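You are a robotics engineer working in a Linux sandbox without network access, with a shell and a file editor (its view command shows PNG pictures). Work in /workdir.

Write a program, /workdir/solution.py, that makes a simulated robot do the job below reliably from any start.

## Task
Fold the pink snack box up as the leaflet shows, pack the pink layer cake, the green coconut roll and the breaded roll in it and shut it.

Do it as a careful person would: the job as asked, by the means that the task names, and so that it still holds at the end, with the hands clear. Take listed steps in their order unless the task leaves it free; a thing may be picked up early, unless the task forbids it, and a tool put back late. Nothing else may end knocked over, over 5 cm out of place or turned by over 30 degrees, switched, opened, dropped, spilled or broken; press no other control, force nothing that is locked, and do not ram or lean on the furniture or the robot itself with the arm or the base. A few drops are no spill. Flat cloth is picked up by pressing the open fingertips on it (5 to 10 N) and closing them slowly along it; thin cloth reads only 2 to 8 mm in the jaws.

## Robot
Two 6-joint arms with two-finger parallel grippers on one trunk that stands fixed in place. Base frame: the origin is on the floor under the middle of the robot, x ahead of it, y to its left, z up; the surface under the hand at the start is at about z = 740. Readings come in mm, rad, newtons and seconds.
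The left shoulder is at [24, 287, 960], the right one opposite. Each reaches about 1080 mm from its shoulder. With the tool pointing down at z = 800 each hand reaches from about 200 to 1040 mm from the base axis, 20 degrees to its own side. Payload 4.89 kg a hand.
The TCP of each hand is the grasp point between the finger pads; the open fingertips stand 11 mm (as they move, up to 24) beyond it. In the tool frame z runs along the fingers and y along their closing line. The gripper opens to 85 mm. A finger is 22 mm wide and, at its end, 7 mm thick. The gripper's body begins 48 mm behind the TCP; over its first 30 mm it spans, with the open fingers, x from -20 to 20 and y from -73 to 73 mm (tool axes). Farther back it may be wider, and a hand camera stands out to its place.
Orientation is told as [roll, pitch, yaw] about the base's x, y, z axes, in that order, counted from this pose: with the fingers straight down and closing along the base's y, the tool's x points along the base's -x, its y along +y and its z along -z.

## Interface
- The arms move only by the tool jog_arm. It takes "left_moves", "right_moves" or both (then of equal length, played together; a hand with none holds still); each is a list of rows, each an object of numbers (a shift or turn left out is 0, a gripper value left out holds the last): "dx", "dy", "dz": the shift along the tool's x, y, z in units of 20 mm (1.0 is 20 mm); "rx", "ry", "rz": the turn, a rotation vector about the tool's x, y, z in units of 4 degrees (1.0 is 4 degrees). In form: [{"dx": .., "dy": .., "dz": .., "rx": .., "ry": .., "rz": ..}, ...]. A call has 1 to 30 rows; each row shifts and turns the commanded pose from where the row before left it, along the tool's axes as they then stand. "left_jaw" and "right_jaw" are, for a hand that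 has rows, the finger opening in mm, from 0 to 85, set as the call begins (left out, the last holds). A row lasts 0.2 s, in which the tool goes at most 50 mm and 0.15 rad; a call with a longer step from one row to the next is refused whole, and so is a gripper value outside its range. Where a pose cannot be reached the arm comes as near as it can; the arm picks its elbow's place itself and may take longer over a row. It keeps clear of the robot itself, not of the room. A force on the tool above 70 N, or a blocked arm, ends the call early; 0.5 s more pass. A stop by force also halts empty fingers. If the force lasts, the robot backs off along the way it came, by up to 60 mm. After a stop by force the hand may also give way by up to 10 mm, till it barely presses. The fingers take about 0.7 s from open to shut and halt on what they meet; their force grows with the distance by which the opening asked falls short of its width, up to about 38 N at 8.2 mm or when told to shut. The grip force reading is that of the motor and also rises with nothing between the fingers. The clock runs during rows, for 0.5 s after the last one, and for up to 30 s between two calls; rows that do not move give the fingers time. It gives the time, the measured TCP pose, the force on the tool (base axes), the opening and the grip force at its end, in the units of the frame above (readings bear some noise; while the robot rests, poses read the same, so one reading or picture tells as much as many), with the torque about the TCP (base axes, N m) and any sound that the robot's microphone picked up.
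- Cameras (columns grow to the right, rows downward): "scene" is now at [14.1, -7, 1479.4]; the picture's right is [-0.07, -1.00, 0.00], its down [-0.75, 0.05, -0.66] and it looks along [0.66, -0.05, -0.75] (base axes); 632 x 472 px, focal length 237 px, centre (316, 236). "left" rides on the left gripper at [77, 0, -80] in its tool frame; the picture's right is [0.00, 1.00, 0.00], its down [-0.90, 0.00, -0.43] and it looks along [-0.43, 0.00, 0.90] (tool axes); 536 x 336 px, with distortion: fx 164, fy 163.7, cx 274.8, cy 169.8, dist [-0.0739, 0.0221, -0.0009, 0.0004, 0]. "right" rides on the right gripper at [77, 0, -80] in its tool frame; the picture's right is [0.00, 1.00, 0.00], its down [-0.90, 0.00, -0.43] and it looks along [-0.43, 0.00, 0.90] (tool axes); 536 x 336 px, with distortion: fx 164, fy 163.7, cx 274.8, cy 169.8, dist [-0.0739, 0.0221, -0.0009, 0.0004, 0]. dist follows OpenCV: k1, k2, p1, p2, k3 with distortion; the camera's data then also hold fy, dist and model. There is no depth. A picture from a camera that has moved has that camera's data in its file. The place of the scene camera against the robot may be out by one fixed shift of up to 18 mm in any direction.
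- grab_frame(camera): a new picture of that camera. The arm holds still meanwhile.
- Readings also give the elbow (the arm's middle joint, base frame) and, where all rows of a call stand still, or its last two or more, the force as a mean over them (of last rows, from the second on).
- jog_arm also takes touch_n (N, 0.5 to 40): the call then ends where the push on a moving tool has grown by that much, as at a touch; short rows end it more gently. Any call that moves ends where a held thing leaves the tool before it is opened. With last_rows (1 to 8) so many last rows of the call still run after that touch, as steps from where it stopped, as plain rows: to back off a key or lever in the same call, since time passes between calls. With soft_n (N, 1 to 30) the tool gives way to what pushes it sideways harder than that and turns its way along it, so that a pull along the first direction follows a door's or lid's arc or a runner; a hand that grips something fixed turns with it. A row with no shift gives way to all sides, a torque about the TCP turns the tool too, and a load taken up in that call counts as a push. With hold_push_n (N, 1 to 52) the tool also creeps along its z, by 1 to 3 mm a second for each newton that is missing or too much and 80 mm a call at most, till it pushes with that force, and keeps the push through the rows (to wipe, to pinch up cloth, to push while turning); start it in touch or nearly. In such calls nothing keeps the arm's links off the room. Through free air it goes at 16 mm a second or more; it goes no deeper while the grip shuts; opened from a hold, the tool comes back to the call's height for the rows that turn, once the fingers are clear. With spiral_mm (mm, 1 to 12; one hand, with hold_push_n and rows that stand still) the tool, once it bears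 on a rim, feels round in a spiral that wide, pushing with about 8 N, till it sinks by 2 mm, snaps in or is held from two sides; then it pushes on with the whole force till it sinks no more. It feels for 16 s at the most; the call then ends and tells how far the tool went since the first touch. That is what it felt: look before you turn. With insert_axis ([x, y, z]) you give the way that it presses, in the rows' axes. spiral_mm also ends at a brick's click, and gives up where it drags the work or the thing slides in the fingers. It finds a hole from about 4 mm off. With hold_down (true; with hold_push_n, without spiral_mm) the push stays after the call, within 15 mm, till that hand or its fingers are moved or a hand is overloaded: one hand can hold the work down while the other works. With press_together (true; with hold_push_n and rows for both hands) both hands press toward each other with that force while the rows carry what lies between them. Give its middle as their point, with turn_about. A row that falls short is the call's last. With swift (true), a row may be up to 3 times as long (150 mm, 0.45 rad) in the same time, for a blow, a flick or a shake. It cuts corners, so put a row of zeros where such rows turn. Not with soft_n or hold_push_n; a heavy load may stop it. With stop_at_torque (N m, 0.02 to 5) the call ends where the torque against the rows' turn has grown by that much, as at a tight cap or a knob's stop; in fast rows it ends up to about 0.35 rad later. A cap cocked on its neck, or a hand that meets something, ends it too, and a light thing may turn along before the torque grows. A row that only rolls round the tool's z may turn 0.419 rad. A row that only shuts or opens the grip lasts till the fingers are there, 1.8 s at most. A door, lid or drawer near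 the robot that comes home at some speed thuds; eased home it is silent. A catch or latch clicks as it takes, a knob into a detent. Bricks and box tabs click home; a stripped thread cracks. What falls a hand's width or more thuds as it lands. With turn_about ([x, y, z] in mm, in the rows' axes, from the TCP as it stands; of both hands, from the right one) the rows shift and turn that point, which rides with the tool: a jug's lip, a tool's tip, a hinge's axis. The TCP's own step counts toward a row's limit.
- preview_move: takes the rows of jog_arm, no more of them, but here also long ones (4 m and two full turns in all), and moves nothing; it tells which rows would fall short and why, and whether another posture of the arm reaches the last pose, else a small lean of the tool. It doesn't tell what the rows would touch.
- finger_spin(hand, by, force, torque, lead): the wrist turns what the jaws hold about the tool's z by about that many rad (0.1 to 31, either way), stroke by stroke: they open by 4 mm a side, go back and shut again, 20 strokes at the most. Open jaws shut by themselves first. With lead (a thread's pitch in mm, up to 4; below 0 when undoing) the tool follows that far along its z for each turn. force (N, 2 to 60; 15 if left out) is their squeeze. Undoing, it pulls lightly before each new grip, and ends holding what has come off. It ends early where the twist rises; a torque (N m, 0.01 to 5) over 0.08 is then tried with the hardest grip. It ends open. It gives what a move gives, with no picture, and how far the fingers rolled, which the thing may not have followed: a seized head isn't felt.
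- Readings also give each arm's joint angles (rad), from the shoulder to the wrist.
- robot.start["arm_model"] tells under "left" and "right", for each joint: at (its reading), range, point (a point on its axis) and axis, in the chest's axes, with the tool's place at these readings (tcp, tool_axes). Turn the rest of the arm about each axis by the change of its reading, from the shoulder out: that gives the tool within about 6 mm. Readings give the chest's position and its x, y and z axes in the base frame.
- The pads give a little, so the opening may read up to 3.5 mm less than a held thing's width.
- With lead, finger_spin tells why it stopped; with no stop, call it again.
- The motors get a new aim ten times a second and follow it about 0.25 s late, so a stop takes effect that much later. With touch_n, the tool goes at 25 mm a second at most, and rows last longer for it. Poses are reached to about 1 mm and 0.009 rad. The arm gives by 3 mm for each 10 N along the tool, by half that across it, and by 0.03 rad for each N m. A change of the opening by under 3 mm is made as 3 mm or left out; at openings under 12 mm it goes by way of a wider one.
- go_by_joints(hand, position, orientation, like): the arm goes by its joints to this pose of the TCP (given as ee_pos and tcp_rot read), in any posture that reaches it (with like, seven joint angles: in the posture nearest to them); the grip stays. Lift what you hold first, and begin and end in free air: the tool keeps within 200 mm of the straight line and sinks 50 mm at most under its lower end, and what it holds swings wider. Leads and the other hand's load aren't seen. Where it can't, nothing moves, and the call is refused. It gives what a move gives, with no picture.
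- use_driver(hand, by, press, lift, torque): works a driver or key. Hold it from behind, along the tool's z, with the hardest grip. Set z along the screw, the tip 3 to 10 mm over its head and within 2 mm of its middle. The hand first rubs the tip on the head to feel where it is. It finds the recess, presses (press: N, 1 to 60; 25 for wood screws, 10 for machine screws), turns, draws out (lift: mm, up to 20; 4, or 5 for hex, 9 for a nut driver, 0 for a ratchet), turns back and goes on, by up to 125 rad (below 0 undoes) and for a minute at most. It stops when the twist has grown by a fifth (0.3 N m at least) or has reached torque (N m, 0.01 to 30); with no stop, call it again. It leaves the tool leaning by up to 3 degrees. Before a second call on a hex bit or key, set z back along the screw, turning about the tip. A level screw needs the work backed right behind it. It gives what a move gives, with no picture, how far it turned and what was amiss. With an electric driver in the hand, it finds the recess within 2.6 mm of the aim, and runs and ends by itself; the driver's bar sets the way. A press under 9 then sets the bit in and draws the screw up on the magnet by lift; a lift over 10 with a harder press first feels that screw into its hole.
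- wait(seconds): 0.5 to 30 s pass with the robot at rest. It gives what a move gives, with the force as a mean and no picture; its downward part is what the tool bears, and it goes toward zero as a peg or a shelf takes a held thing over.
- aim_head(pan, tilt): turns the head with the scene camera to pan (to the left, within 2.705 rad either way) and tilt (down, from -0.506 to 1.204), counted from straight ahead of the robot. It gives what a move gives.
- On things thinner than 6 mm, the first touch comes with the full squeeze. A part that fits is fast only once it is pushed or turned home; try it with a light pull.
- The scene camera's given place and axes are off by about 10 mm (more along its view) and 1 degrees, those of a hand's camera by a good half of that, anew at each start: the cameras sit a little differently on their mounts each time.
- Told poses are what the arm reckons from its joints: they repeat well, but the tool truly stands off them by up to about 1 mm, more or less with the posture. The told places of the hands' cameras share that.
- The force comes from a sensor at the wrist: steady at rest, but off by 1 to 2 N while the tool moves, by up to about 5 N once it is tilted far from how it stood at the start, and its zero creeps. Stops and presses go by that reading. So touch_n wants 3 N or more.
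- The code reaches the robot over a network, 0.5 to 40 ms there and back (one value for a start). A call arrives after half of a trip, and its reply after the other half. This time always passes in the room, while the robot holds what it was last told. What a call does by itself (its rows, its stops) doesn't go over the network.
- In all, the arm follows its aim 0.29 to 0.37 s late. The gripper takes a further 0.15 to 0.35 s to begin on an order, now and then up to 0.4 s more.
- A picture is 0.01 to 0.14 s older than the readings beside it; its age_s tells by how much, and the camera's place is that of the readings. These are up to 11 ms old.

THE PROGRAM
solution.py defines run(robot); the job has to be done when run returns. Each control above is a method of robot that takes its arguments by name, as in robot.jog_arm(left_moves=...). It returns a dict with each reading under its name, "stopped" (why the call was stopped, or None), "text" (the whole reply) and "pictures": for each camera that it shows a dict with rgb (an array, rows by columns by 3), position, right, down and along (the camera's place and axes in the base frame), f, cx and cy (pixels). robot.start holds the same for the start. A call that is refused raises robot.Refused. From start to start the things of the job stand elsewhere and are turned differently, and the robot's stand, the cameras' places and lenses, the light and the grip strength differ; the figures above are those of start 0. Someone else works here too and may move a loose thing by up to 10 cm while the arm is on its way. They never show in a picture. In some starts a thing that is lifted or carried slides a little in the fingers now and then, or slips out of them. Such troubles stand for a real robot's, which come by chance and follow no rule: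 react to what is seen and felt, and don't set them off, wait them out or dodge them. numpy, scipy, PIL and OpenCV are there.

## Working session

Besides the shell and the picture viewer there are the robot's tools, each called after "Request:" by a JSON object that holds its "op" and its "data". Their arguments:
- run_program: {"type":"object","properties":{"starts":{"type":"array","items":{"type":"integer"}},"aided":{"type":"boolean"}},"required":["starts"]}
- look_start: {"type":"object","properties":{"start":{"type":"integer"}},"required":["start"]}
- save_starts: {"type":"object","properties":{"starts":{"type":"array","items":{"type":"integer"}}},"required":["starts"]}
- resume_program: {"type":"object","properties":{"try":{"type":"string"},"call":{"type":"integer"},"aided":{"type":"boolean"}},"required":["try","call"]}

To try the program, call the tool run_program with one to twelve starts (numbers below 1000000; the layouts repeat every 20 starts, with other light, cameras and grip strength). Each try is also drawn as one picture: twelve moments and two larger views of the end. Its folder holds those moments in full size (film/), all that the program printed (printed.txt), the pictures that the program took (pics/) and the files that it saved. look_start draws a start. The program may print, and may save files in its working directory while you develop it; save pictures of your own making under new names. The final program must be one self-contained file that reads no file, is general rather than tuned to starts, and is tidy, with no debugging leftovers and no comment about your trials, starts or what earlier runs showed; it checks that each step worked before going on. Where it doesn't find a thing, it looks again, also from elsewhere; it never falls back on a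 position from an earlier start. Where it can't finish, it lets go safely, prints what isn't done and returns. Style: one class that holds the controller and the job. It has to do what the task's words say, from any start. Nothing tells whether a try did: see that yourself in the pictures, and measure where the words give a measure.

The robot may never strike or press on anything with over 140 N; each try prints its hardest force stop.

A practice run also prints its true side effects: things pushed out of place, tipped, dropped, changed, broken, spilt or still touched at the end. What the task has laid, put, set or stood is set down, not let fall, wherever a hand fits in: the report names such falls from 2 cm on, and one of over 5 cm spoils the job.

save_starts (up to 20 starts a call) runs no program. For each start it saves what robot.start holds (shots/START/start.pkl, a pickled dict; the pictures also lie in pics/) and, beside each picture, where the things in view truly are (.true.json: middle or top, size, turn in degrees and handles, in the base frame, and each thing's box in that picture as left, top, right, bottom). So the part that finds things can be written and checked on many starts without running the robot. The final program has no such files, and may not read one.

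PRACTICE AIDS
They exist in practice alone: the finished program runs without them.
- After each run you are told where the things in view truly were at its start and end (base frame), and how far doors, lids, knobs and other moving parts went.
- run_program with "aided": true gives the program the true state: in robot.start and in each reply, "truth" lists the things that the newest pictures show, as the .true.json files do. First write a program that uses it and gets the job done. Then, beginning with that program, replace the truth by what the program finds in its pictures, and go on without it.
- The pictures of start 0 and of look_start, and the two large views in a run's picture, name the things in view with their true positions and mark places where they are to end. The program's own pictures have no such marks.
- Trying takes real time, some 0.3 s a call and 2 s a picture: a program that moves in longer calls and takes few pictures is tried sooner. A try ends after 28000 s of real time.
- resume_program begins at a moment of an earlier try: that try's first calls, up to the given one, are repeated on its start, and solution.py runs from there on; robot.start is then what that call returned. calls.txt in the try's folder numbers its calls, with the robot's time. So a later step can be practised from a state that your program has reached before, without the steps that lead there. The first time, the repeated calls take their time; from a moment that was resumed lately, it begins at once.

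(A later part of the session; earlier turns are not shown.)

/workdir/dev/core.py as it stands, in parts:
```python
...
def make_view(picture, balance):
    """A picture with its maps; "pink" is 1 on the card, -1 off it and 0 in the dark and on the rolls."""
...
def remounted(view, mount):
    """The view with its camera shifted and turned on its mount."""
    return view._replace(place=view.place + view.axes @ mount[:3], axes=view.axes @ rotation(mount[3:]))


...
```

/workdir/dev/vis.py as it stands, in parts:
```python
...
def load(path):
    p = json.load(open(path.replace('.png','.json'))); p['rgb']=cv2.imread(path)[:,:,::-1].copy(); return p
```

Request:
{"op": "run_program", "data": {"starts": [401,407,419,409,403,415], "aided": true}}

```text
start 401: the program ran to its end; ended at 856 s after 428 calls; force stops 0; side effects: none; picture: runs/075_start401/film.png
truly, at the start (base frame, mm): pink snack box middle [669.0, 57.0, 741.0], turned 9.0 degrees; pink layer cake middle [567.0, -208.0, 754.0], turned -92.0 degrees; pink snack box inside top [669.0, 59.0, 743.0], turned 9.0 degrees; green coconut roll middle [642.0, -206.0, 755.0], turned -88.0 degrees; breaded roll middle [717.0, -203.0, 755.0], turned -84.0 degrees; pink snack box lid middle [640.0, 233.0, 741.0], turned to -0.0 degrees (shut 90.0, open 0.0); pink snack box left lid wing middle [541.0, 220.0, 741.0], turned to 0.0 degrees (shut 90.0, open 0.0); pink snack box back wall middle [654.0, 147.0, 741.0], turned to -0.0 degrees (shut 90.0, open 0.0); pink snack box left back ear middle [544.0, 129.0, 741.0], turned to 0.0 degrees (shut 90.0, open 0.0); pink snack box lid flap middle [627.0, 314.0, 741.0], turned to 0.0 degrees (shut 90.0, open 0.0); pink snack box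 right lid wing middle [739.0, 252.0, 741.0], turned to 0.0 degrees (shut 90.0, open 0.0); pink snack box left side middle [559.0, 39.0, 741.0], turned to -0.0 degrees (shut 90.0, open 0.0); pink snack box right back ear middle [764.0, 165.0, 741.0], turned to 0.0 degrees (shut 90.0, open 0.0); square bamboo tray middle [638.0, -480.0, 751.0], turned -90.0 degrees; pink snack box right side middle [779.0, 75.0, 741.0], turned to -0.0 degrees (shut 90.0, open 0.0); pink snack box front wall middle [683.0, -34.0, 741.0], turned to -0.0 degrees (shut 90.0, open 0.0)
truly, at the end (base frame, mm): pink snack box wall top middle [599.0, 0.0, 791.0], turned to 92.7 degrees (shut 90.0, open 0.0); pink snack box front wall middle [599.0, -3.0, 767.0], turned to 89.4 degrees (shut 90.0, open 0.0); pink snack box lid flap middle [599.0, 8.0, 772.0], turned to 87.5 degrees (shut 90.0, open 0.0); pink snack box inner wall middle [599.0, 4.0, 767.0], turned to 86.5 degrees (shut 90.0, open 0.0); steel cake dish middle [642.0, -206.0, 744.0], turned -88.0 degrees; pink snack box lid middle [599.0, 71.0, 792.0], turned to 92.1 degrees (shut 90.0, open 0.0); pink snack box left lid wing middle [517.0, 67.0, 773.0], turned to 91.6 degrees (shut 90.0, open 0.0); pink snack box right side middle [685.0, 64.0, 767.0], turned to 89.8 degrees (shut 90.0, open 0.0); pink snack box left side middle [512.0, 63.0, 767.0], turned to 89.9 degrees (shut 90.0, open 0.0); leaflet middle [924.0, 40.0, 873.0], turned -90.0 degrees; square bamboo tray middle [638.0, -480.0, 751.0], turned -90.0 degrees; carrier handle middle [881.0, -370.0, 748.0], turned -90.0 degrees
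truly, parts that move: pink snack box lid turns from 90 (shut) to 0 (open) degrees: -0 at the start, -0 to 92.1 on the way, 92.1 at the end; pink snack box left lid wing turns from 90 (shut) to 0 (open) degrees: 0 at the start, 0 to 156.5 on the way, 91.6 at the end; pink snack box back wall turns from 90 (shut) to 0 (open) degrees: -0 at the start, -0 to 90.7 on the way, 87.1 at the end; pink snack box left back ear turns from 90 (shut) to 0 (open) degrees: 0 at the start, -39.6 to 162.3 on the way, 89.4 at the end; pink snack box lid flap turns from 90 (shut) to 0 (open) degrees: 0 at the start, -2.6 to 111.6 on the way, 87.5 at the end; pink snack box right lid wing turns from 90 (shut) to 0 (open) degrees: 0 at the start, 0 to 158.8 on the way, 92.8 at the end; pink snack box left side turns from 90 (shut) to 0 (open) degrees: -0 at the start, -0.1 to 149.5 on the way, 89.9 at the end; pink snack box right back ear turns from 90 (shut) to 0 (open) degrees: 0 at the start, -27.9 to 163 on the way, 89.4 at the end
The box is folded, packed and shut.

start 407: the program ran to its end; ended at 909 s after 501 calls; force stops 0; side effects: none; picture: runs/075_start407/film.png
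truly, at the start (base frame, mm): pink snack box middle [654.0, -95.0, 741.0], turned 0.0 degrees; pink layer cake middle [757.0, -322.0, 754.0], turned 90.0 degrees; pink snack box inside top [654.0, -93.0, 743.0], turned 0.0 degrees; green coconut roll middle [682.0, -327.0, 755.0], turned 94.0 degrees; breaded roll middle [607.0, -332.0, 755.0], turned 98.0 degrees; pink snack box left back ear middle [542.0, -4.0, 741.0], turned to 0.0 degrees (shut 90.0, open 0.0); pink snack box left lid wing middle [553.0, 86.0, 741.0], turned to 0.0 degrees (shut 90.0, open 0.0); square bamboo tray middle [638.0, -580.0, 751.0], turned -90.0 degrees; pink snack box back wall middle [654.0, -3.0, 741.0], turned to -0.0 degrees (shut 90.0, open 0.0); pink snack box lid middle [654.0, 83.0, 741.0], turned to -0.0 degrees (shut 90.0, open 0.0); pink snack box left side middle [542.0, -95.0, 741.0], turned to -0.0 degrees (shut 90.0, open 0.0); pink snack box lid flap middle [654.0, 165.0, 741.0], turned to 0.0 degrees (shut 90.0, open 0.0); pink snack box right lid wing middle [754.0, 86.0, 741.0], turned to 0.0 degrees (shut 90.0, open 0.0); pink snack box right back ear middle [765.0, -4.0, 741.0], turned to 0.0 degrees (shut 90.0, open 0.0); sambal pot middle [565.0, -760.0, 753.0], turned -90.0 degrees; pink snack box left front ear middle [542.0, -188.0, 741.0], turned to -0.0 degrees (shut 90.0, open 0.0)
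truly, at the end (base frame, mm): pink snack box wall top middle [592.0, -117.0, 791.0], turned to 93.1 degrees (shut 90.0, open 0.0); pink snack box front wall middle [592.0, -120.0, 767.0], turned to 89.4 degrees (shut 90.0, open 0.0); pink snack box lid flap middle [593.0, -109.0, 771.0], turned to 87.2 degrees (shut 90.0, open 0.0); pink snack box inner wall middle [592.0, -113.0, 767.0], turned to 86.1 degrees (shut 90.0, open 0.0); steel cake dish middle [682.0, -327.0, 744.0], turned 94.0 degrees; pink snack box lid middle [593.0, -46.0, 792.0], turned to 92.4 degrees (shut 90.0, open 0.0); pink snack box left lid wing middle [512.0, -48.0, 773.0], turned to 91.0 degrees (shut 90.0, open 0.0); pink snack box left side middle [507.0, -52.0, 767.0], turned to 89.9 degrees (shut 90.0, open 0.0); pink snack box right side middle [680.0, -55.0, 767.0], turned to 89.8 degrees (shut 90.0, open 0.0); pink snack box back wall middle [594.0, 14.0, 767.0], turned to 87.5 degrees (shut 90.0, open 0.0); leaflet middle [924.0, -60.0, 873.0], turned -90.0 degrees; square bamboo tray middle [638.0, -580.0, 751.0], turned -90.0 degrees; carrier handle middle [881.0, -470.0, 748.0], turned -90.0 degrees
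truly, parts that move: pink snack box left back ear turns from 90 (shut) to 0 (open) degrees: 0 at the start, -41.4 to 163.1 on the way, 89.4 at the end; pink snack box left lid wing turns from 90 (shut) to 0 (open) degrees: 0 at the start, 0 to 155.8 on the way, 91 at the end; pink snack box back wall turns from 90 (shut) to 0 (open) degrees: -0 at the start, -0 to 89.7 on the way, 87.5 at the end; pink snack box lid turns from 90 (shut) to 0 (open) degrees: -0 at the start, -0.1 to 92.4 on the way, 92.4 at the end; pink snack box left side turns from 90 (shut) to 0 (open) degrees: -0 at the start, -0.1 to 149.9 on the way, 89.9 at the end; pink snack box lid flap turns from 90 (shut) to 0 (open) degrees: 0 at the start, -3.6 to 115.7 on the way, 87.2 at the end; pink snack box right lid wing turns from 90 (shut) to 0 (open) degrees: 0 at the start, 0 to 156.8 on the way, 91.4 at the end; pink snack box right back ear turns from 90 (shut) to 0 (open) degrees: 0 at the start, -27.9 to 162.6 on the way, 89.4 at the end
The box is folded, packed and shut.

start 419: the program ran to its end; ended at 131 s after 89 calls; force stops 0; side effects: none; picture: runs/075_start419/film.png
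truly, at the start (base frame, mm): pink snack box middle [595.0, 20.0, 741.0], turned 2.0 degrees; pink layer cake middle [575.0, -220.0, 754.0], turned -97.0 degrees; pink snack box inside top [595.0, 21.0, 743.0], turned 2.0 degrees; green coconut roll middle [650.0, -224.0, 755.0], turned -93.0 degrees; breaded roll middle [725.0, -228.0, 755.0], turned -89.0 degrees; pink snack box back wall middle [591.0, 111.0, 741.0], turned to -0.0 degrees (shut 90.0, open 0.0); pink snack box left back ear middle [480.0, 106.0, 741.0], turned to 0.0 degrees (shut 90.0, open 0.0); steel cake dish middle [650.0, -224.0, 744.0], turned -93.0 degrees; square bamboo tray middle [638.0, -480.0, 751.0], turned -90.0 degrees; pink snack box left side middle [483.0, 15.0, 741.0], turned to -0.0 degrees (shut 90.0, open 0.0); pink snack box lid middle [588.0, 198.0, 741.0], turned to -0.0 degrees (shut 90.0, open 0.0); pink snack box left lid wing middle [487.0, 196.0, 741.0], turned to 0.0 degrees (shut 90.0, open 0.0); pink snack box right back ear middle [703.0, 115.0, 741.0], turned to 0.0 degrees (shut 90.0, open 0.0); pink snack box inner wall middle [601.0, -128.0, 741.0], turned to -0.0 degrees (shut 90.0, open 0.0); pink snack box right side middle [707.0, 24.0, 741.0], turned to -0.0 degrees (shut 90.0, open 0.0); pink snack box front wall middle [599.0, -72.0, 741.0], turned to -0.0 degrees (shut 90.0, open 0.0)
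truly, at the end (base frame, mm): pink snack box middle [595.0, 20.0, 741.0], turned 2.0 degrees; pink layer cake middle [575.0, -220.0, 754.0], turned -97.0 degrees; pink snack box inside top [595.0, 21.0, 743.0], turned 2.0 degrees; green coconut roll middle [650.0, -224.0, 755.0], turned -93.0 degrees; breaded roll middle [725.0, -228.0, 755.0], turned -89.0 degrees; pink snack box inner wall middle [601.0, -128.0, 741.0], turned to -0.0 degrees (shut 90.0, open 0.0); pink snack box wall top middle [600.0, -100.0, 741.0], turned to -0.0 degrees (shut 90.0, open 0.0); steel cake dish middle [650.0, -224.0, 744.0], turned -93.0 degrees; pink snack box front wall middle [599.0, -72.0, 741.0], turned to -0.0 degrees (shut 90.0, open 0.0); pink snack box lid flap middle [584.0, 280.0, 741.0], turned to 0.0 degrees (shut 90.0, open 0.0); pink snack box right front ear middle [710.0, -68.0, 741.0], turned to -0.0 degrees (shut 90.0, open 0.0); pink snack box left front ear middle [487.0, -77.0, 741.0], turned to -0.0 degrees (shut 90.0, open 0.0); pink snack box lid middle [588.0, 198.0, 741.0], turned to -0.0 degrees (shut 90.0, open 0.0); pink snack box left lid wing middle [487.0, 196.0, 741.0], turned to 0.0 degrees (shut 90.0, open 0.0); pink snack box right lid wing middle [688.0, 205.0, 741.0], turned to 0.0 degrees (shut 90.0, open 0.0); pink snack box right side middle [707.0, 24.0, 741.0], turned to -0.0 degrees (shut 90.0, open 0.0)
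truly, parts that move: pink snack box back wall turns from 90 (shut) to 0 (open) degrees: -0 at the start, -0 to -0 on the way, -0 at the end; pink snack box left back ear turns from 90 (shut) to 0 (open) degrees: 0 at the start, 0 to 0 on the way, 0 at the end; pink snack box left side turns from 90 (shut) to 0 (open) degrees: -0 at the start, -0 to -0 on the way, -0 at the end; pink snack box lid turns from 90 (shut) to 0 (open) degrees: -0 at the start, -0 to -0 on the way, -0 at the end; pink snack box left lid wing turns from 90 (shut) to 0 (open) degrees: 0 at the start, 0 to 0 on the way, 0 at the end; pink snack box right back ear turns from 90 (shut) to 0 (open) degrees: 0 at the start, 0 to 0 on the way, 0 at the end; pink snack box inner wall turns from 90 (shut) to 0 (open) degrees: -0 at the start, -0 to -0 on the way, -0 at the end; pink snack box right side turns from 90 (shut) to 0 (open) degrees: -0 at the start, -0 to -0 on the way, -0 at the end
Not done: folding the box, packing it, shutting it (the table's edge is not to be seen).

start 409: the program ran to its end; ended at 812 s after 426 calls; force stops 0; side effects: none; picture: runs/075_start409/film.png
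truly, at the start (base frame, mm): pink snack box middle [652.0, 59.0, 741.0], turned 8.0 degrees; pink layer cake middle [561.0, -241.0, 754.0], turned -92.0 degrees; pink snack box inside top [652.0, 61.0, 743.0], turned 8.0 degrees; green coconut roll middle [636.0, -238.0, 755.0], turned -88.0 degrees; breaded roll middle [711.0, -236.0, 755.0], turned -84.0 degrees; square bamboo tray middle [638.0, -480.0, 751.0], turned -90.0 degrees; steel cake dish middle [636.0, -238.0, 744.0], turned -88.0 degrees; pink snack box left back ear middle [528.0, 133.0, 741.0], turned to 0.0 degrees (shut 90.0, open 0.0); pink snack box back wall middle [639.0, 150.0, 741.0], turned to -0.0 degrees (shut 90.0, open 0.0); pink snack box left side middle [542.0, 43.0, 741.0], turned to -0.0 degrees (shut 90.0, open 0.0); pink snack box left lid wing middle [526.0, 224.0, 741.0], turned to 0.0 degrees (shut 90.0, open 0.0); pink snack box lid middle [626.0, 235.0, 741.0], turned to -0.0 degrees (shut 90.0, open 0.0); red tin middle [830.0, -530.0, 763.0], turned -90.0 degrees; pink snack box left front ear middle [555.0, -49.0, 741.0], turned to -0.0 degrees (shut 90.0, open 0.0); pink snack box front wall middle [665.0, -32.0, 741.0], turned to -0.0 degrees (shut 90.0, open 0.0); pink snack box right back ear middle [749.0, 165.0, 741.0], turned to 0.0 degrees (shut 90.0, open 0.0)
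truly, at the end (base frame, mm): pink snack box wall top middle [597.0, -32.0, 791.0], turned to 93.2 degrees (shut 90.0, open 0.0); pink snack box front wall middle [597.0, -35.0, 767.0], turned to 89.4 degrees (shut 90.0, open 0.0); pink snack box lid flap middle [597.0, -24.0, 771.0], turned to 87.3 degrees (shut 90.0, open 0.0); steel cake dish middle [636.0, -238.0, 744.0], turned -88.0 degrees; pink snack box lid middle [597.0, 39.0, 792.0], turned to 92.3 degrees (shut 90.0, open 0.0); pink snack box left side middle [510.0, 30.0, 767.0], turned to 89.9 degrees (shut 90.0, open 0.0); pink snack box right side middle [683.0, 32.0, 767.0], turned to 89.8 degrees (shut 90.0, open 0.0); square bamboo tray middle [638.0, -480.0, 751.0], turned -90.0 degrees; leaflet middle [924.0, 40.0, 873.0], turned -90.0 degrees; carrier handle middle [881.0, -370.0, 748.0], turned -90.0 degrees
truly, parts that move: pink snack box left back ear turns from 90 (shut) to 0 (open) degrees: 0 at the start, -40.2 to 162.8 on the way, 89.4 at the end; pink snack box back wall turns from 90 (shut) to 0 (open) degrees: -0 at the start, -0 to 86.8 on the way, 86.8 at the end; pink snack box left side turns from 90 (shut) to 0 (open) degrees: -0 at the start, -0.1 to 149.6 on the way, 89.9 at the end; pink snack box left lid wing turns from 90 (shut) to 0 (open) degrees: 0 at the start, 0 to 156.3 on the way, 90.9 at the end; pink snack box lid turns from 90 (shut) to 0 (open) degrees: -0 at the start, -0 to 92.3 on the way, 92.3 at the end; pink snack box left front ear turns from 90 (shut) to 0 (open) degrees: -0 at the start, -40.3 to 154.5 on the way, 89.6 at the end; pink snack box front wall turns from 90 (shut) to 0 (open) degrees: -0 at the start, -0 to 90.5 on the way, 89.4 at the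 end; pink snack box right back ear turns from 90 (shut) to 0 (open) degrees: 0 at the start, -27.9 to 161.9 on the way, 89.4 at the end
The box is folded, packed and shut.

start 403: the program ran to its end; ended at 853 s after 450 calls; force stops 0; side effects: none; picture: runs/075_start403/film.png
truly, at the start (base frame, mm): pink snack box middle [628.0, 57.0, 741.0], turned 28.0 degrees; pink layer cake middle [580.0, -240.0, 754.0], turned -94.0 degrees; pink snack box inside top [627.0, 58.0, 743.0], turned 28.0 degrees; green coconut roll middle [655.0, -239.0, 755.0], turned -90.0 degrees; breaded roll middle [730.0, -239.0, 755.0], turned -86.0 degrees; pink snack box back wall middle [584.0, 138.0, 741.0], turned to -0.0 degrees (shut 90.0, open 0.0); pink snack box right side middle [726.0, 110.0, 741.0], turned to -0.0 degrees (shut 90.0, open 0.0); pink snack box front wall middle [671.0, -24.0, 741.0], turned to -0.0 degrees (shut 90.0, open 0.0); pink snack box right back ear middle [682.0, 190.0, 741.0], turned to 0.0 degrees (shut 90.0, open 0.0); pink snack box wall top middle [685.0, -49.0, 741.0], turned to -0.0 degrees (shut 90.0, open 0.0); pink snack box left side middle [529.0, 4.0, 741.0], turned to -0.0 degrees (shut 90.0, open 0.0); pink snack box right front ear middle [770.0, 28.0, 741.0], turned to -0.0 degrees (shut 90.0, open 0.0); pink snack box left back ear middle [486.0, 84.0, 741.0], turned to 0.0 degrees (shut 90.0, open 0.0); pink snack box inner wall middle [698.0, -73.0, 741.0], turned to -0.0 degrees (shut 90.0, open 0.0); pink snack box lid middle [543.0, 214.0, 741.0], turned to -0.0 degrees (shut 90.0, open 0.0); pink snack box left front ear middle [573.0, -77.0, 741.0], turned to -0.0 degrees (shut 90.0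, open 0.0)
truly, at the end (base frame, mm): pink snack box wall top middle [599.0, -33.0, 791.0], turned to 93.5 degrees (shut 90.0, open 0.0); pink snack box front wall middle [599.0, -37.0, 767.0], turned to 89.4 degrees (shut 90.0, open 0.0); pink snack box lid flap middle [599.0, -25.0, 771.0], turned to 87.3 degrees (shut 90.0, open 0.0); pink snack box inner wall middle [599.0, -30.0, 766.0], turned to 85.7 degrees (shut 90.0, open 0.0); steel cake dish middle [655.0, -239.0, 744.0], turned -90.0 degrees; pink snack box lid middle [597.0, 37.0, 792.0], turned to 92.3 degrees (shut 90.0, open 0.0); pink snack box right side middle [684.0, 32.0, 767.0], turned to 89.8 degrees (shut 90.0, open 0.0); pink snack box left side middle [511.0, 28.0, 767.0], turned to 89.9 degrees (shut 90.0, open 0.0); pink snack box back wall middle [596.0, 98.0, 767.0], turned to 87.4 degrees (shut 90.0, open 0.0); square bamboo tray middle [638.0, -480.0, 751.0], turned -90.0 degrees; leaflet middle [924.0, 40.0, 873.0], turned -90.0 degrees; carrier handle middle [881.0, -370.0, 748.0], turned -90.0 degrees
truly, parts that move: pink snack box back wall turns from 90 (shut) to 0 (open) degrees: -0 at the start, -0 to 90.7 on the way, 87.4 at the end; pink snack box right side turns from 90 (shut) to 0 (open) degrees: -0 at the start, -0 to 146.8 on the way, 89.8 at the end; pink snack box front wall turns from 90 (shut) to 0 (open) degrees: -0 at the start, -0 to 90.6 on the way, 89.4 at the end; pink snack box right back ear turns from 90 (shut) to 0 (open) degrees: 0 at the start, -27.9 to 162.1 on the way, 89.4 at the end; pink snack box wall top turns from 90 (shut) to 0 (open) degrees: -0 at the start, -1 to 98 on the way, 93.5 at the end; pink snack box left side turns from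 90 (shut) to 0 (open) degrees: -0 at the start, -0.1 to 149.2 on the way, 89.9 at the end; pink snack box right front ear turns from 90 (shut) to 0 (open) degrees: -0 at the start, -27.9 to 152.3 on the way, 89.6 at the end; pink snack box left back ear turns from 90 (shut) to 0 (open) degrees: 0 at the start, -38.5 to 163.9 on the way, 89.4 at the end
The box is folded, packed and shut.

start 415: the program ran to its end; ended at 806 s after 427 calls; force stops 0; side effects: none; picture: runs/075_start415/film.png
truly, at the start (base frame, mm): pink snack box middle [673.0, -37.0, 741.0], turned -5.0 degrees; pink layer cake middle [617.0, -308.0, 754.0], turned -93.0 degrees; pink snack box inside top [673.0, -35.0, 743.0], turned -5.0 degrees; green coconut roll middle [692.0, -307.0, 755.0], turned -89.0 degrees; breaded roll middle [767.0, -305.0, 755.0], turned -85.0 degrees; pink snack box left back ear middle [570.0, 64.0, 741.0], turned to 0.0 degrees (shut 90.0, open 0.0); pink snack box left lid wing middle [589.0, 152.0, 741.0], turned to 0.0 degrees (shut 90.0, open 0.0); pink snack box left side middle [562.0, -27.0, 741.0], turned to -0.0 degrees (shut 90.0, open 0.0); pink snack box back wall middle [681.0, 55.0, 741.0], turned to -0.0 degrees (shut 90.0, open 0.0); pink snack box lid middle [689.0, 141.0, 741.0], turned to -0.0 degrees (shut 90.0, open 0.0); pink snack box lid flap middle [696.0, 222.0, 741.0], turned to 0.0 degrees (shut 90.0, open 0.0); pink snack box left front ear middle [554.0, -119.0, 741.0], turned to -0.0 degrees (shut 90.0, open 0.0); square bamboo tray middle [688.0, -580.0, 751.0], turned -90.0 degrees; pink snack box right lid wing middle [789.0, 135.0, 741.0], turned to 0.0 degrees (shut 90.0, open 0.0);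 pink snack box right back ear middle [792.0, 44.0, 741.0], turned to 0.0 degrees (shut 90.0, open 0.0); pink snack box front wall middle [665.0, -128.0, 741.0], turned to -0.0 degrees (shut 90.0, open 0.0)
truly, at the end (base frame, mm): pink snack box wall top middle [650.0, -95.0, 791.0], turned to 92.5 degrees (shut 90.0, open 0.0); pink snack box front wall middle [650.0, -98.0, 767.0], turned to 89.4 degrees (shut 90.0, open 0.0); pink snack box inner wall middle [650.0, -91.0, 767.0], turned to 86.6 degrees (shut 90.0, open 0.0); pink snack box lid flap middle [650.0, -87.0, 768.0], turned to 85.9 degrees (shut 90.0, open 0.0); steel cake dish middle [692.0, -307.0, 744.0], turned -89.0 degrees; pink snack box lid middle [648.0, -24.0, 790.0], turned to 93.8 degrees (shut 90.0, open 0.0); pink snack box left side middle [562.0, -34.0, 767.0], turned to 90.1 degrees (shut 90.0, open 0.0); pink snack box right side middle [734.0, -28.0, 767.0], turned to 90.0 degrees (shut 90.0, open 0.0); pink snack box back wall middle [646.0, 36.0, 767.0], turned to 87.5 degrees (shut 90.0, open 0.0); leaflet middle [969.0, -51.0, 873.0], turned -91.0 degrees; square bamboo tray middle [688.0, -580.0, 751.0], turned -90.0 degrees; carrier handle middle [931.0, -470.0, 748.0], turned -90.0 degrees
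truly, parts that move: pink snack box left back ear turns from 90 (shut) to 0 (open) degrees: 0 at the start, -39.4 to 162.5 on the way, 89.5 at the end; pink snack box left lid wing turns from 90 (shut) to 0 (open) degrees: 0 at the start, 0 to 156.6 on the way, 91.8 at the end; pink snack box left side turns from 90 (shut) to 0 (open) degrees: -0 at the start, -0.1 to 149.4 on the way, 90.1 at the end; pink snack box back wall turns from 90 (shut) to 0 (open) degrees: -0 at the start, -0 to 90.7 on the way, 87.5 at the end; pink snack box lid turns from 90 (shut) to 0 (open) degrees: -0 at the start, -0 to 93.8 on the way, 93.8 at the end; pink snack box lid flap turns from 90 (shut) to 0 (open) degrees: 0 at the start, -2.7 to 114.1 on the way, 85.9 at the end; pink snack box left front ear turns from 90 (shut) to 0 (open) degrees: -0 at the start, -39.5 to 151.6 on the way, 89.6 at the end; pink snack box right lid wing turns from 90 (shut) to 0 (open) degrees: 0 at the start, 0 to 155.4 on the way, 91.1 at the end
The box is folded, packed and shut.
```

```bash
cd /workdir; cp dev/solution_069.py solution.py; dev/sm 075; for d in runs/075_*; do echo "--- $d"; sed -n '/== lift_lid/,/== pack pink/p;/== shut_lid/,$p' $d/log.txt | grep -E "lifted|bent|creased|rim|fit .* r .*(BW|WG)|swung|press" | sed 's/  */ /g; s/ (.*)//' | cut -c1-110; done
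```

```text
--- runs/075_start401
749 TEXT ["stopped in row 16 (right hand): touch
--- runs/075_start403
--- runs/075_start407
558 SETBACK fold_flap the finger is not on the box's rim
577 SETBACK fold_flap the finger is not on the box's rim
596 SETBACK fold_flap the finger is not on the box's rim
615 SETBACK fold_flap the finger is not on the box's rim
730 TEXT ['stopped in row 1 (right hand): the held thing left the tool; the commanded pose is now the measured one']
808 TEXT ["stopped in row 16 (right hand): touch
--- runs/075_start409
--- runs/075_start415
--- runs/075_start419
22 SETBACK survey the table's edge is not to be seen
48 SETBACK survey the table's edge is not to be seen
74 SETBACK survey the table's edge is not to be seen
100 SETBACK survey the table's edge is not to be seen
127 SETBACK survey the table's edge is not to be seen
--- runs/075_start401
469 . lifted -0.9,146.2,151.7 L -1,1,-1 R -1,-6,24 BW=12 FLA=3
503 . bent -0.1,52.7,156.7 L -4,4,-5 R 1,0,25 BW=88 LID=9 FLA=-2
512 fit 30 r err 0.3,0.8,-0.1 BW 50/49 LID 20/20
534 . creased -49.0,112.2,122.4 L 3,2,-1 R -2,-2,-0 BW=46 LID=23 NWG=156
540 fit 31 r err 0.3,0.9,0.1 NWG 93/92
562 . creased 50.3,112.3,122.5 L -1,2,-2 R -0,-2,1 FWG=159
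568 fit 32 r err 0.4,0.6,-0.1 FWG 94/94
584 fit 33 r err 0.6,-2.3,-0.3 FWG 94
591 . rim 0.4,-67.6,51.0 L 0,0,-0 R 1,-1,21
615 . bent -44.9,169.8,127.5 L -2,-2,0 R 1,2,21 LID=25 FLA=112
636 fit 36 r err 0.5,-1.4,0.0 BW 43 LID 29/28 FLA 63/62
772 . rim 0.7,-69.6,49.2 L 1,1,-1 R 0,-1,13 
788 . swung 1.0,28.9,81.5 L 2,2,1 R 0,-2,14 BW=91 LID=53
817 fit 61 r err 0.7,-2.1,0.2 BW 80/87 LID 95/88 FLA 88/90
833 . press 0.9,-25.8,54.0 L 1,0,0 R 0,2,-1 LID=92 FLA=88
852 fit 62 r err 0.3,-1.5,0.7 BW 81 LID 97/92 FLA 88/88
--- runs/075_start403
444 . lifted 0.1,145.7,151.1 L -0,1,-0 R -1,-5,27 BW=12 FLA=3
476 . bent 0.2,53.6,156.5 L 2,3,-4 R -0,-1,25 BW=85 LID=13 FLA=-3
485 fit 30 r err 0.0,0.4,0.2 BW 49/47 LID 21/23
506 . creased -50.0,113.2,121.8 L 2,1,-1 R -2,-1,-0 BW=43 LID=27 NWG=158
512 fit 31 r err -0.8,1.2,0.4 NWG 95/93
534 . creased 50.5,113.4,122.6 L -1,2,-2 R 2,-2,1 FWG=156
541 fit 32 r err 0.2,-0.3,0.1 FWG 93/92
555 fit 33 r err -0.2,-2.4,0.2 FWG 93
563 . rim 0.4,-67.6,50.4 L -0,0,-0 R -1,1,20
585 . bent -44.9,170.1,128.5 L 1,-1,2 R -1,-2,20 LID=19 FLA=116
606 fit 36 r err 0.5,-3.2,0.2 BW 38 LID 30/30 FLA 66/64
771 . rim -0.1,-70.3,47.9 L 1,1,-1 R -1,-1,15 
788 . swung -1.8,27.1,82.5 L 2,1,2 R -1,-1,14 BW=87 LID=58
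816 fit 66 r err 0.4,-2.1,0.3 BW 82/87 LID 92/88 FLA 88/91
831 . press 0.5,-25.2,52.9 L 1,0,0 R -0,1,-0 LID=92 FLA=87
850 fit 67 r err 0.4,-1.7,0.2 BW 82 LID 96/92 FLA 88/87
--- runs/075_start407
440 . lifted -0.3,144.7,152.0 L -1,1,-0 R 1,-4,23 BW=13 FLA=3
473 . bent 0.3,53.3,156.5 L -0,3,1 R -1,0,26 BW=85 LID=14 FLA=-3
481 fit 30 r err -0.5,0.4,-0.2 BW 48/46 LID 22/24
503 . creased -48.9,111.9,120.9 L 1,1,-1 R -2,-2,0 BW=42 LID=27 NWG=156
508 fit 31 r err -1.0,0.3,0.1 NWG 94/92
530 . creased 50.0,116.9,121.8 L -2,1,-1 R 1,-1,0 FWG=157
536 fit 32 r err -0.7,0.4,-0.2 FWG 94/92
548 fit 33 r err -0.9,-2.0,-0.1 FWG 94
556 . rim 0.3,-67.7,50.9 L -0,-1,0 R 0,1,21
558 SETBACK fold_flap the finger is not on the box's rim
568 fit 35 r err -0.9,-1.0,0.0 FWG 95
575 . rim 0.3,-68.1,50.7 L -0,-0,0 R -1,-1,21 
577 SETBACK fold_flap the finger is not on the box's rim
586 fit 37 r err -1.1,-1.2,0.8 FWG 92/92
594 . rim -0.4,-67.9,50.9 L 0,-1,-0 R -2,0,22 
596 SETBACK fold_flap the finger is not on the box's rim
606 fit 39 r err -1.0,-1.4,0.4 FWG 79
612 . rim 0.0,-68.0,50.9 L 0,-0,-0 R 0,-0,20 
615 SETBACK fold_flap the finger is not on the box's rim
624 fit 41 r err -0.9,-1.4,-0.2 FWG 77
632 . rim 0.6,-67.6,50.9 L 0,-1,0 R -0,1,22 
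655 . bent -45.5,170.3,127.8 L 2,-2,1 R -0,-2,22 LID=20 FLA=116
675 fit 44 r err -0.9,-1.3,0.0 BW 37 LID 33/29 FLA 64/64
828 . rim 0.9,-68.8,49.1 L -0,-1,-0 R 0,-1,13 
844 . swung 0.8,27.7,82.1 L -1,-0,3 R 0,-2,12 BW=87 LID=60
872 fit 71 r err -0.1,-1.1,0.1 BW 80/87 LID 95/88 FLA 88/90
887 . press -0.2,-24.9,53.3 L -0,-1,1 R -0,-0,-1 LID=92 FLA=87
906 fit 72 r err -0.2,-1.0,-0.1 BW 81 LID 96/92 FLA 88/87
--- runs/075_start409
438 . lifted 0.1,145.1,151.7 L -0,1,-1 R -2,-4,27 BW=13 FLA=3
470 . bent 0.1,53.3,155.3 L 0,2,1 R -1,-1,26 BW=79 LID=23 FLA=-5
479 fit 30 r err -0.3,1.4,-0.8 BW 44/43 LID 28/28
500 . creased -48.7,111.3,119.9 L 1,1,-1 R -2,-2,0 BW=40 LID=30 NWG=156
506 fit 31 r err 0.1,1.8,-0.2 NWG 93/92
527 . creased 48.2,116.9,120.2 L -2,1,-2 R 2,-4,-1 FWG=158
533 fit 32 r err -0.5,1.1,-0.5 FWG 95/93
545 fit 33 r err 0.0,-1.6,-0.3 FWG 95
553 . rim -0.2,-67.6,51.0 L -1,-0,0 R -0,-2,22
576 . bent -44.3,169.2,127.6 L -1,-2,-2 R 1,1,22 LID=25 FLA=112
596 fit 36 r err -0.7,-0.8,-1.0 BW 37 LID 35/33 FLA 63/62
730 . rim 0.9,-70.9,47.8 L -1,-0,-0 R 0,-2,13 
747 . swung 0.3,28.2,83.3 L -1,1,3 R 0,-2,12 BW=84 LID=63
774 fit 61 r err -0.4,-1.4,-0.7 BW 85/87 LID 86/85 FLA 88/92
790 . press -0.5,-25.2,53.3 L -0,0,-0 R 1,1,-1 LID=92 FLA=87
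808 fit 62 r err -0.5,-1.4,-0.7 BW 86 LID 92/92 FLA 88/87
--- runs/075_start415
434 . lifted -0.3,145.4,151.1 L 0,2,-1 R 0,-6,26 BW=13 FLA=3
466 . bent 0.5,53.0,156.9 L -0,3,-6 R 1,-1,26 BW=86 LID=12 FLA=-3
474 fit 30 r err -0.1,1.6,0.4 BW 51/47 LID 19/22
495 . creased -48.9,111.9,122.4 L 1,1,-0 R -2,-3,0 BW=43 LID=26 NWG=157
501 fit 31 r err -0.5,4.2,-0.4 NWG 92/92
522 . creased 50.7,112.5,122.8 L -1,0,-1 R 1,-2,0 FWG=155
528 fit 32 r err 0.1,2.6,-0.5 FWG 93/92
540 fit 33 r err -0.0,-1.0,-0.6 FWG 93
548 . rim -0.1,-68.5,50.3 L 0,-0,0 R 0,1,21
570 . bent -45.6,170.6,128.0 L 5,-3,-4 R -0,0,21 LID=21 FLA=114
590 fit 36 r err 0.0,0.4,-0.1 BW 39 LID 30/28 FLA 63/64
723 . rim 0.4,-69.4,48.6 L 1,-0,0 R 1,-2,14 
739 . swung -0.9,29.7,80.7 L 1,-0,5 R 0,-2,11 BW=89 LID=56
767 fit 61 r err -0.7,-0.0,-0.1 BW 89/88 LID 89/94 FLA 88/86
783 . press 0.5,-25.3,53.2 L 0,-0,1 R 0,1,0
802 fit 62 r err -0.3,-2.1,-0.1 BW 90 LID 89/94 FLA 88/86
--- runs/075_start419
```

```bash
cd /workdir; grep -A3 "556  . rim" runs/075_start407/log.txt | cut -c1-120; sed -n '/== pack pink/,/== check_packed/p' runs/075_start407/log.txt | grep -v "grip\|room" | cut -c1-130 | sed -n '8,26p'; grep -h edge runs/075_*/log.txt | grep -v SETB; head -5 runs/075_start419/log.txt; python - <<'E'
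import pickle,cv2,numpy as np,sys
sys.path.insert(0,'dev')
from core import *
ims=[]
for r in ('419','401'):
    d=pickle.load(open(f'runs/075_start{r}/s006.pkl','rb')); p=d['pic']; p['rgb']=cv2.imdecode(p['png'],1)
    v=remounted(make_view(p,d['balance']['left']),d['mounts']['left'])
    b=np.clip(v.hue@np.float32([0,1,-1]),0,.15)/.15*255
    ims.append(np.hstack([p['rgb'][:,:,::-1],np.dstack([b]*3).astype(np.uint8)]))
cv2.imwrite('v/a.png',np.vstack(ims))
E
```

```text
556  . rim 0.3,-67.7,50.9 L -0,-1,0 R 0,1,21 (593,-55,-1)
558  fit 34 l  err -1.2,7.1,-0.1 FWG 95
558 SETBACK fold_flap the finger is not on the box's rim
568  fit 35 r  err -0.9,-1.0,0.0 FWG 95
701 between pads 0.64
701  fit 50 r  err -1.4,-1.5,-0.1
701  snack 50 pink  50,4,-1 true 50,3,76,0 c0.64
706  . down 48.0,5.6,9.7 L 0,-0,0 R 1,-0,0 BW=39
712  fit 51 r  err -0.7,-2.3,0.0
712  snack 51 pink  46,6,-1 true 47,5,13,-0 c0.66
712 == pack green coconut roll 0.0 call 376
715  fit 52 r  err -0.6,-1.8,-0.4
717  snack 53 green 66,-276,2 true 66,-278,15,3 c0.70
717  snack 54 pink  none true 46,5,13,0 c0.00
717  snack 54 bread 20,-274,11 true 21,-276,15,9 c1.15
730 TEXT ['stopped in row 1 (right hand): the held thing left the tool; the commanded pose is now the measured one']
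744  snack 55 green 80,-275,2 true 81,-276,15,1 c0.65
744  snack 56 pink  none true 46,5,13,0 c0.00
744  snack 56 bread 20,-276,11 true 21,-276,15,9 c1.14
747  snack 57 green 81,-276,2 true 81,-276,15,1 c0.47
764 between pads 0.46
766 between pads 0.45
766  fit 59 r  err -0.6,-1.2,0.3
23  edge 6 486,0
22  edge 6 486,0
22  edge 6 486,0
21  edge 6 486,0
22  edge 6 538,0
0 == survey call 0
18  cal left err 0.4,-1.0,0.3 mount 3.6,3.1,-5.3,-0.2,-0.5,0.0 bal 0.87,0.84,0.85
22 SETBACK survey the table's edge is not to be seen
44  cal left err 0.4,-0.8,0.3 mount 3.8,3.2,-5.4,-0.1,-0.5,-0.0 bal 0.89,0.86,0.87
48 SETBACK survey the table's edge is not to be seen
```

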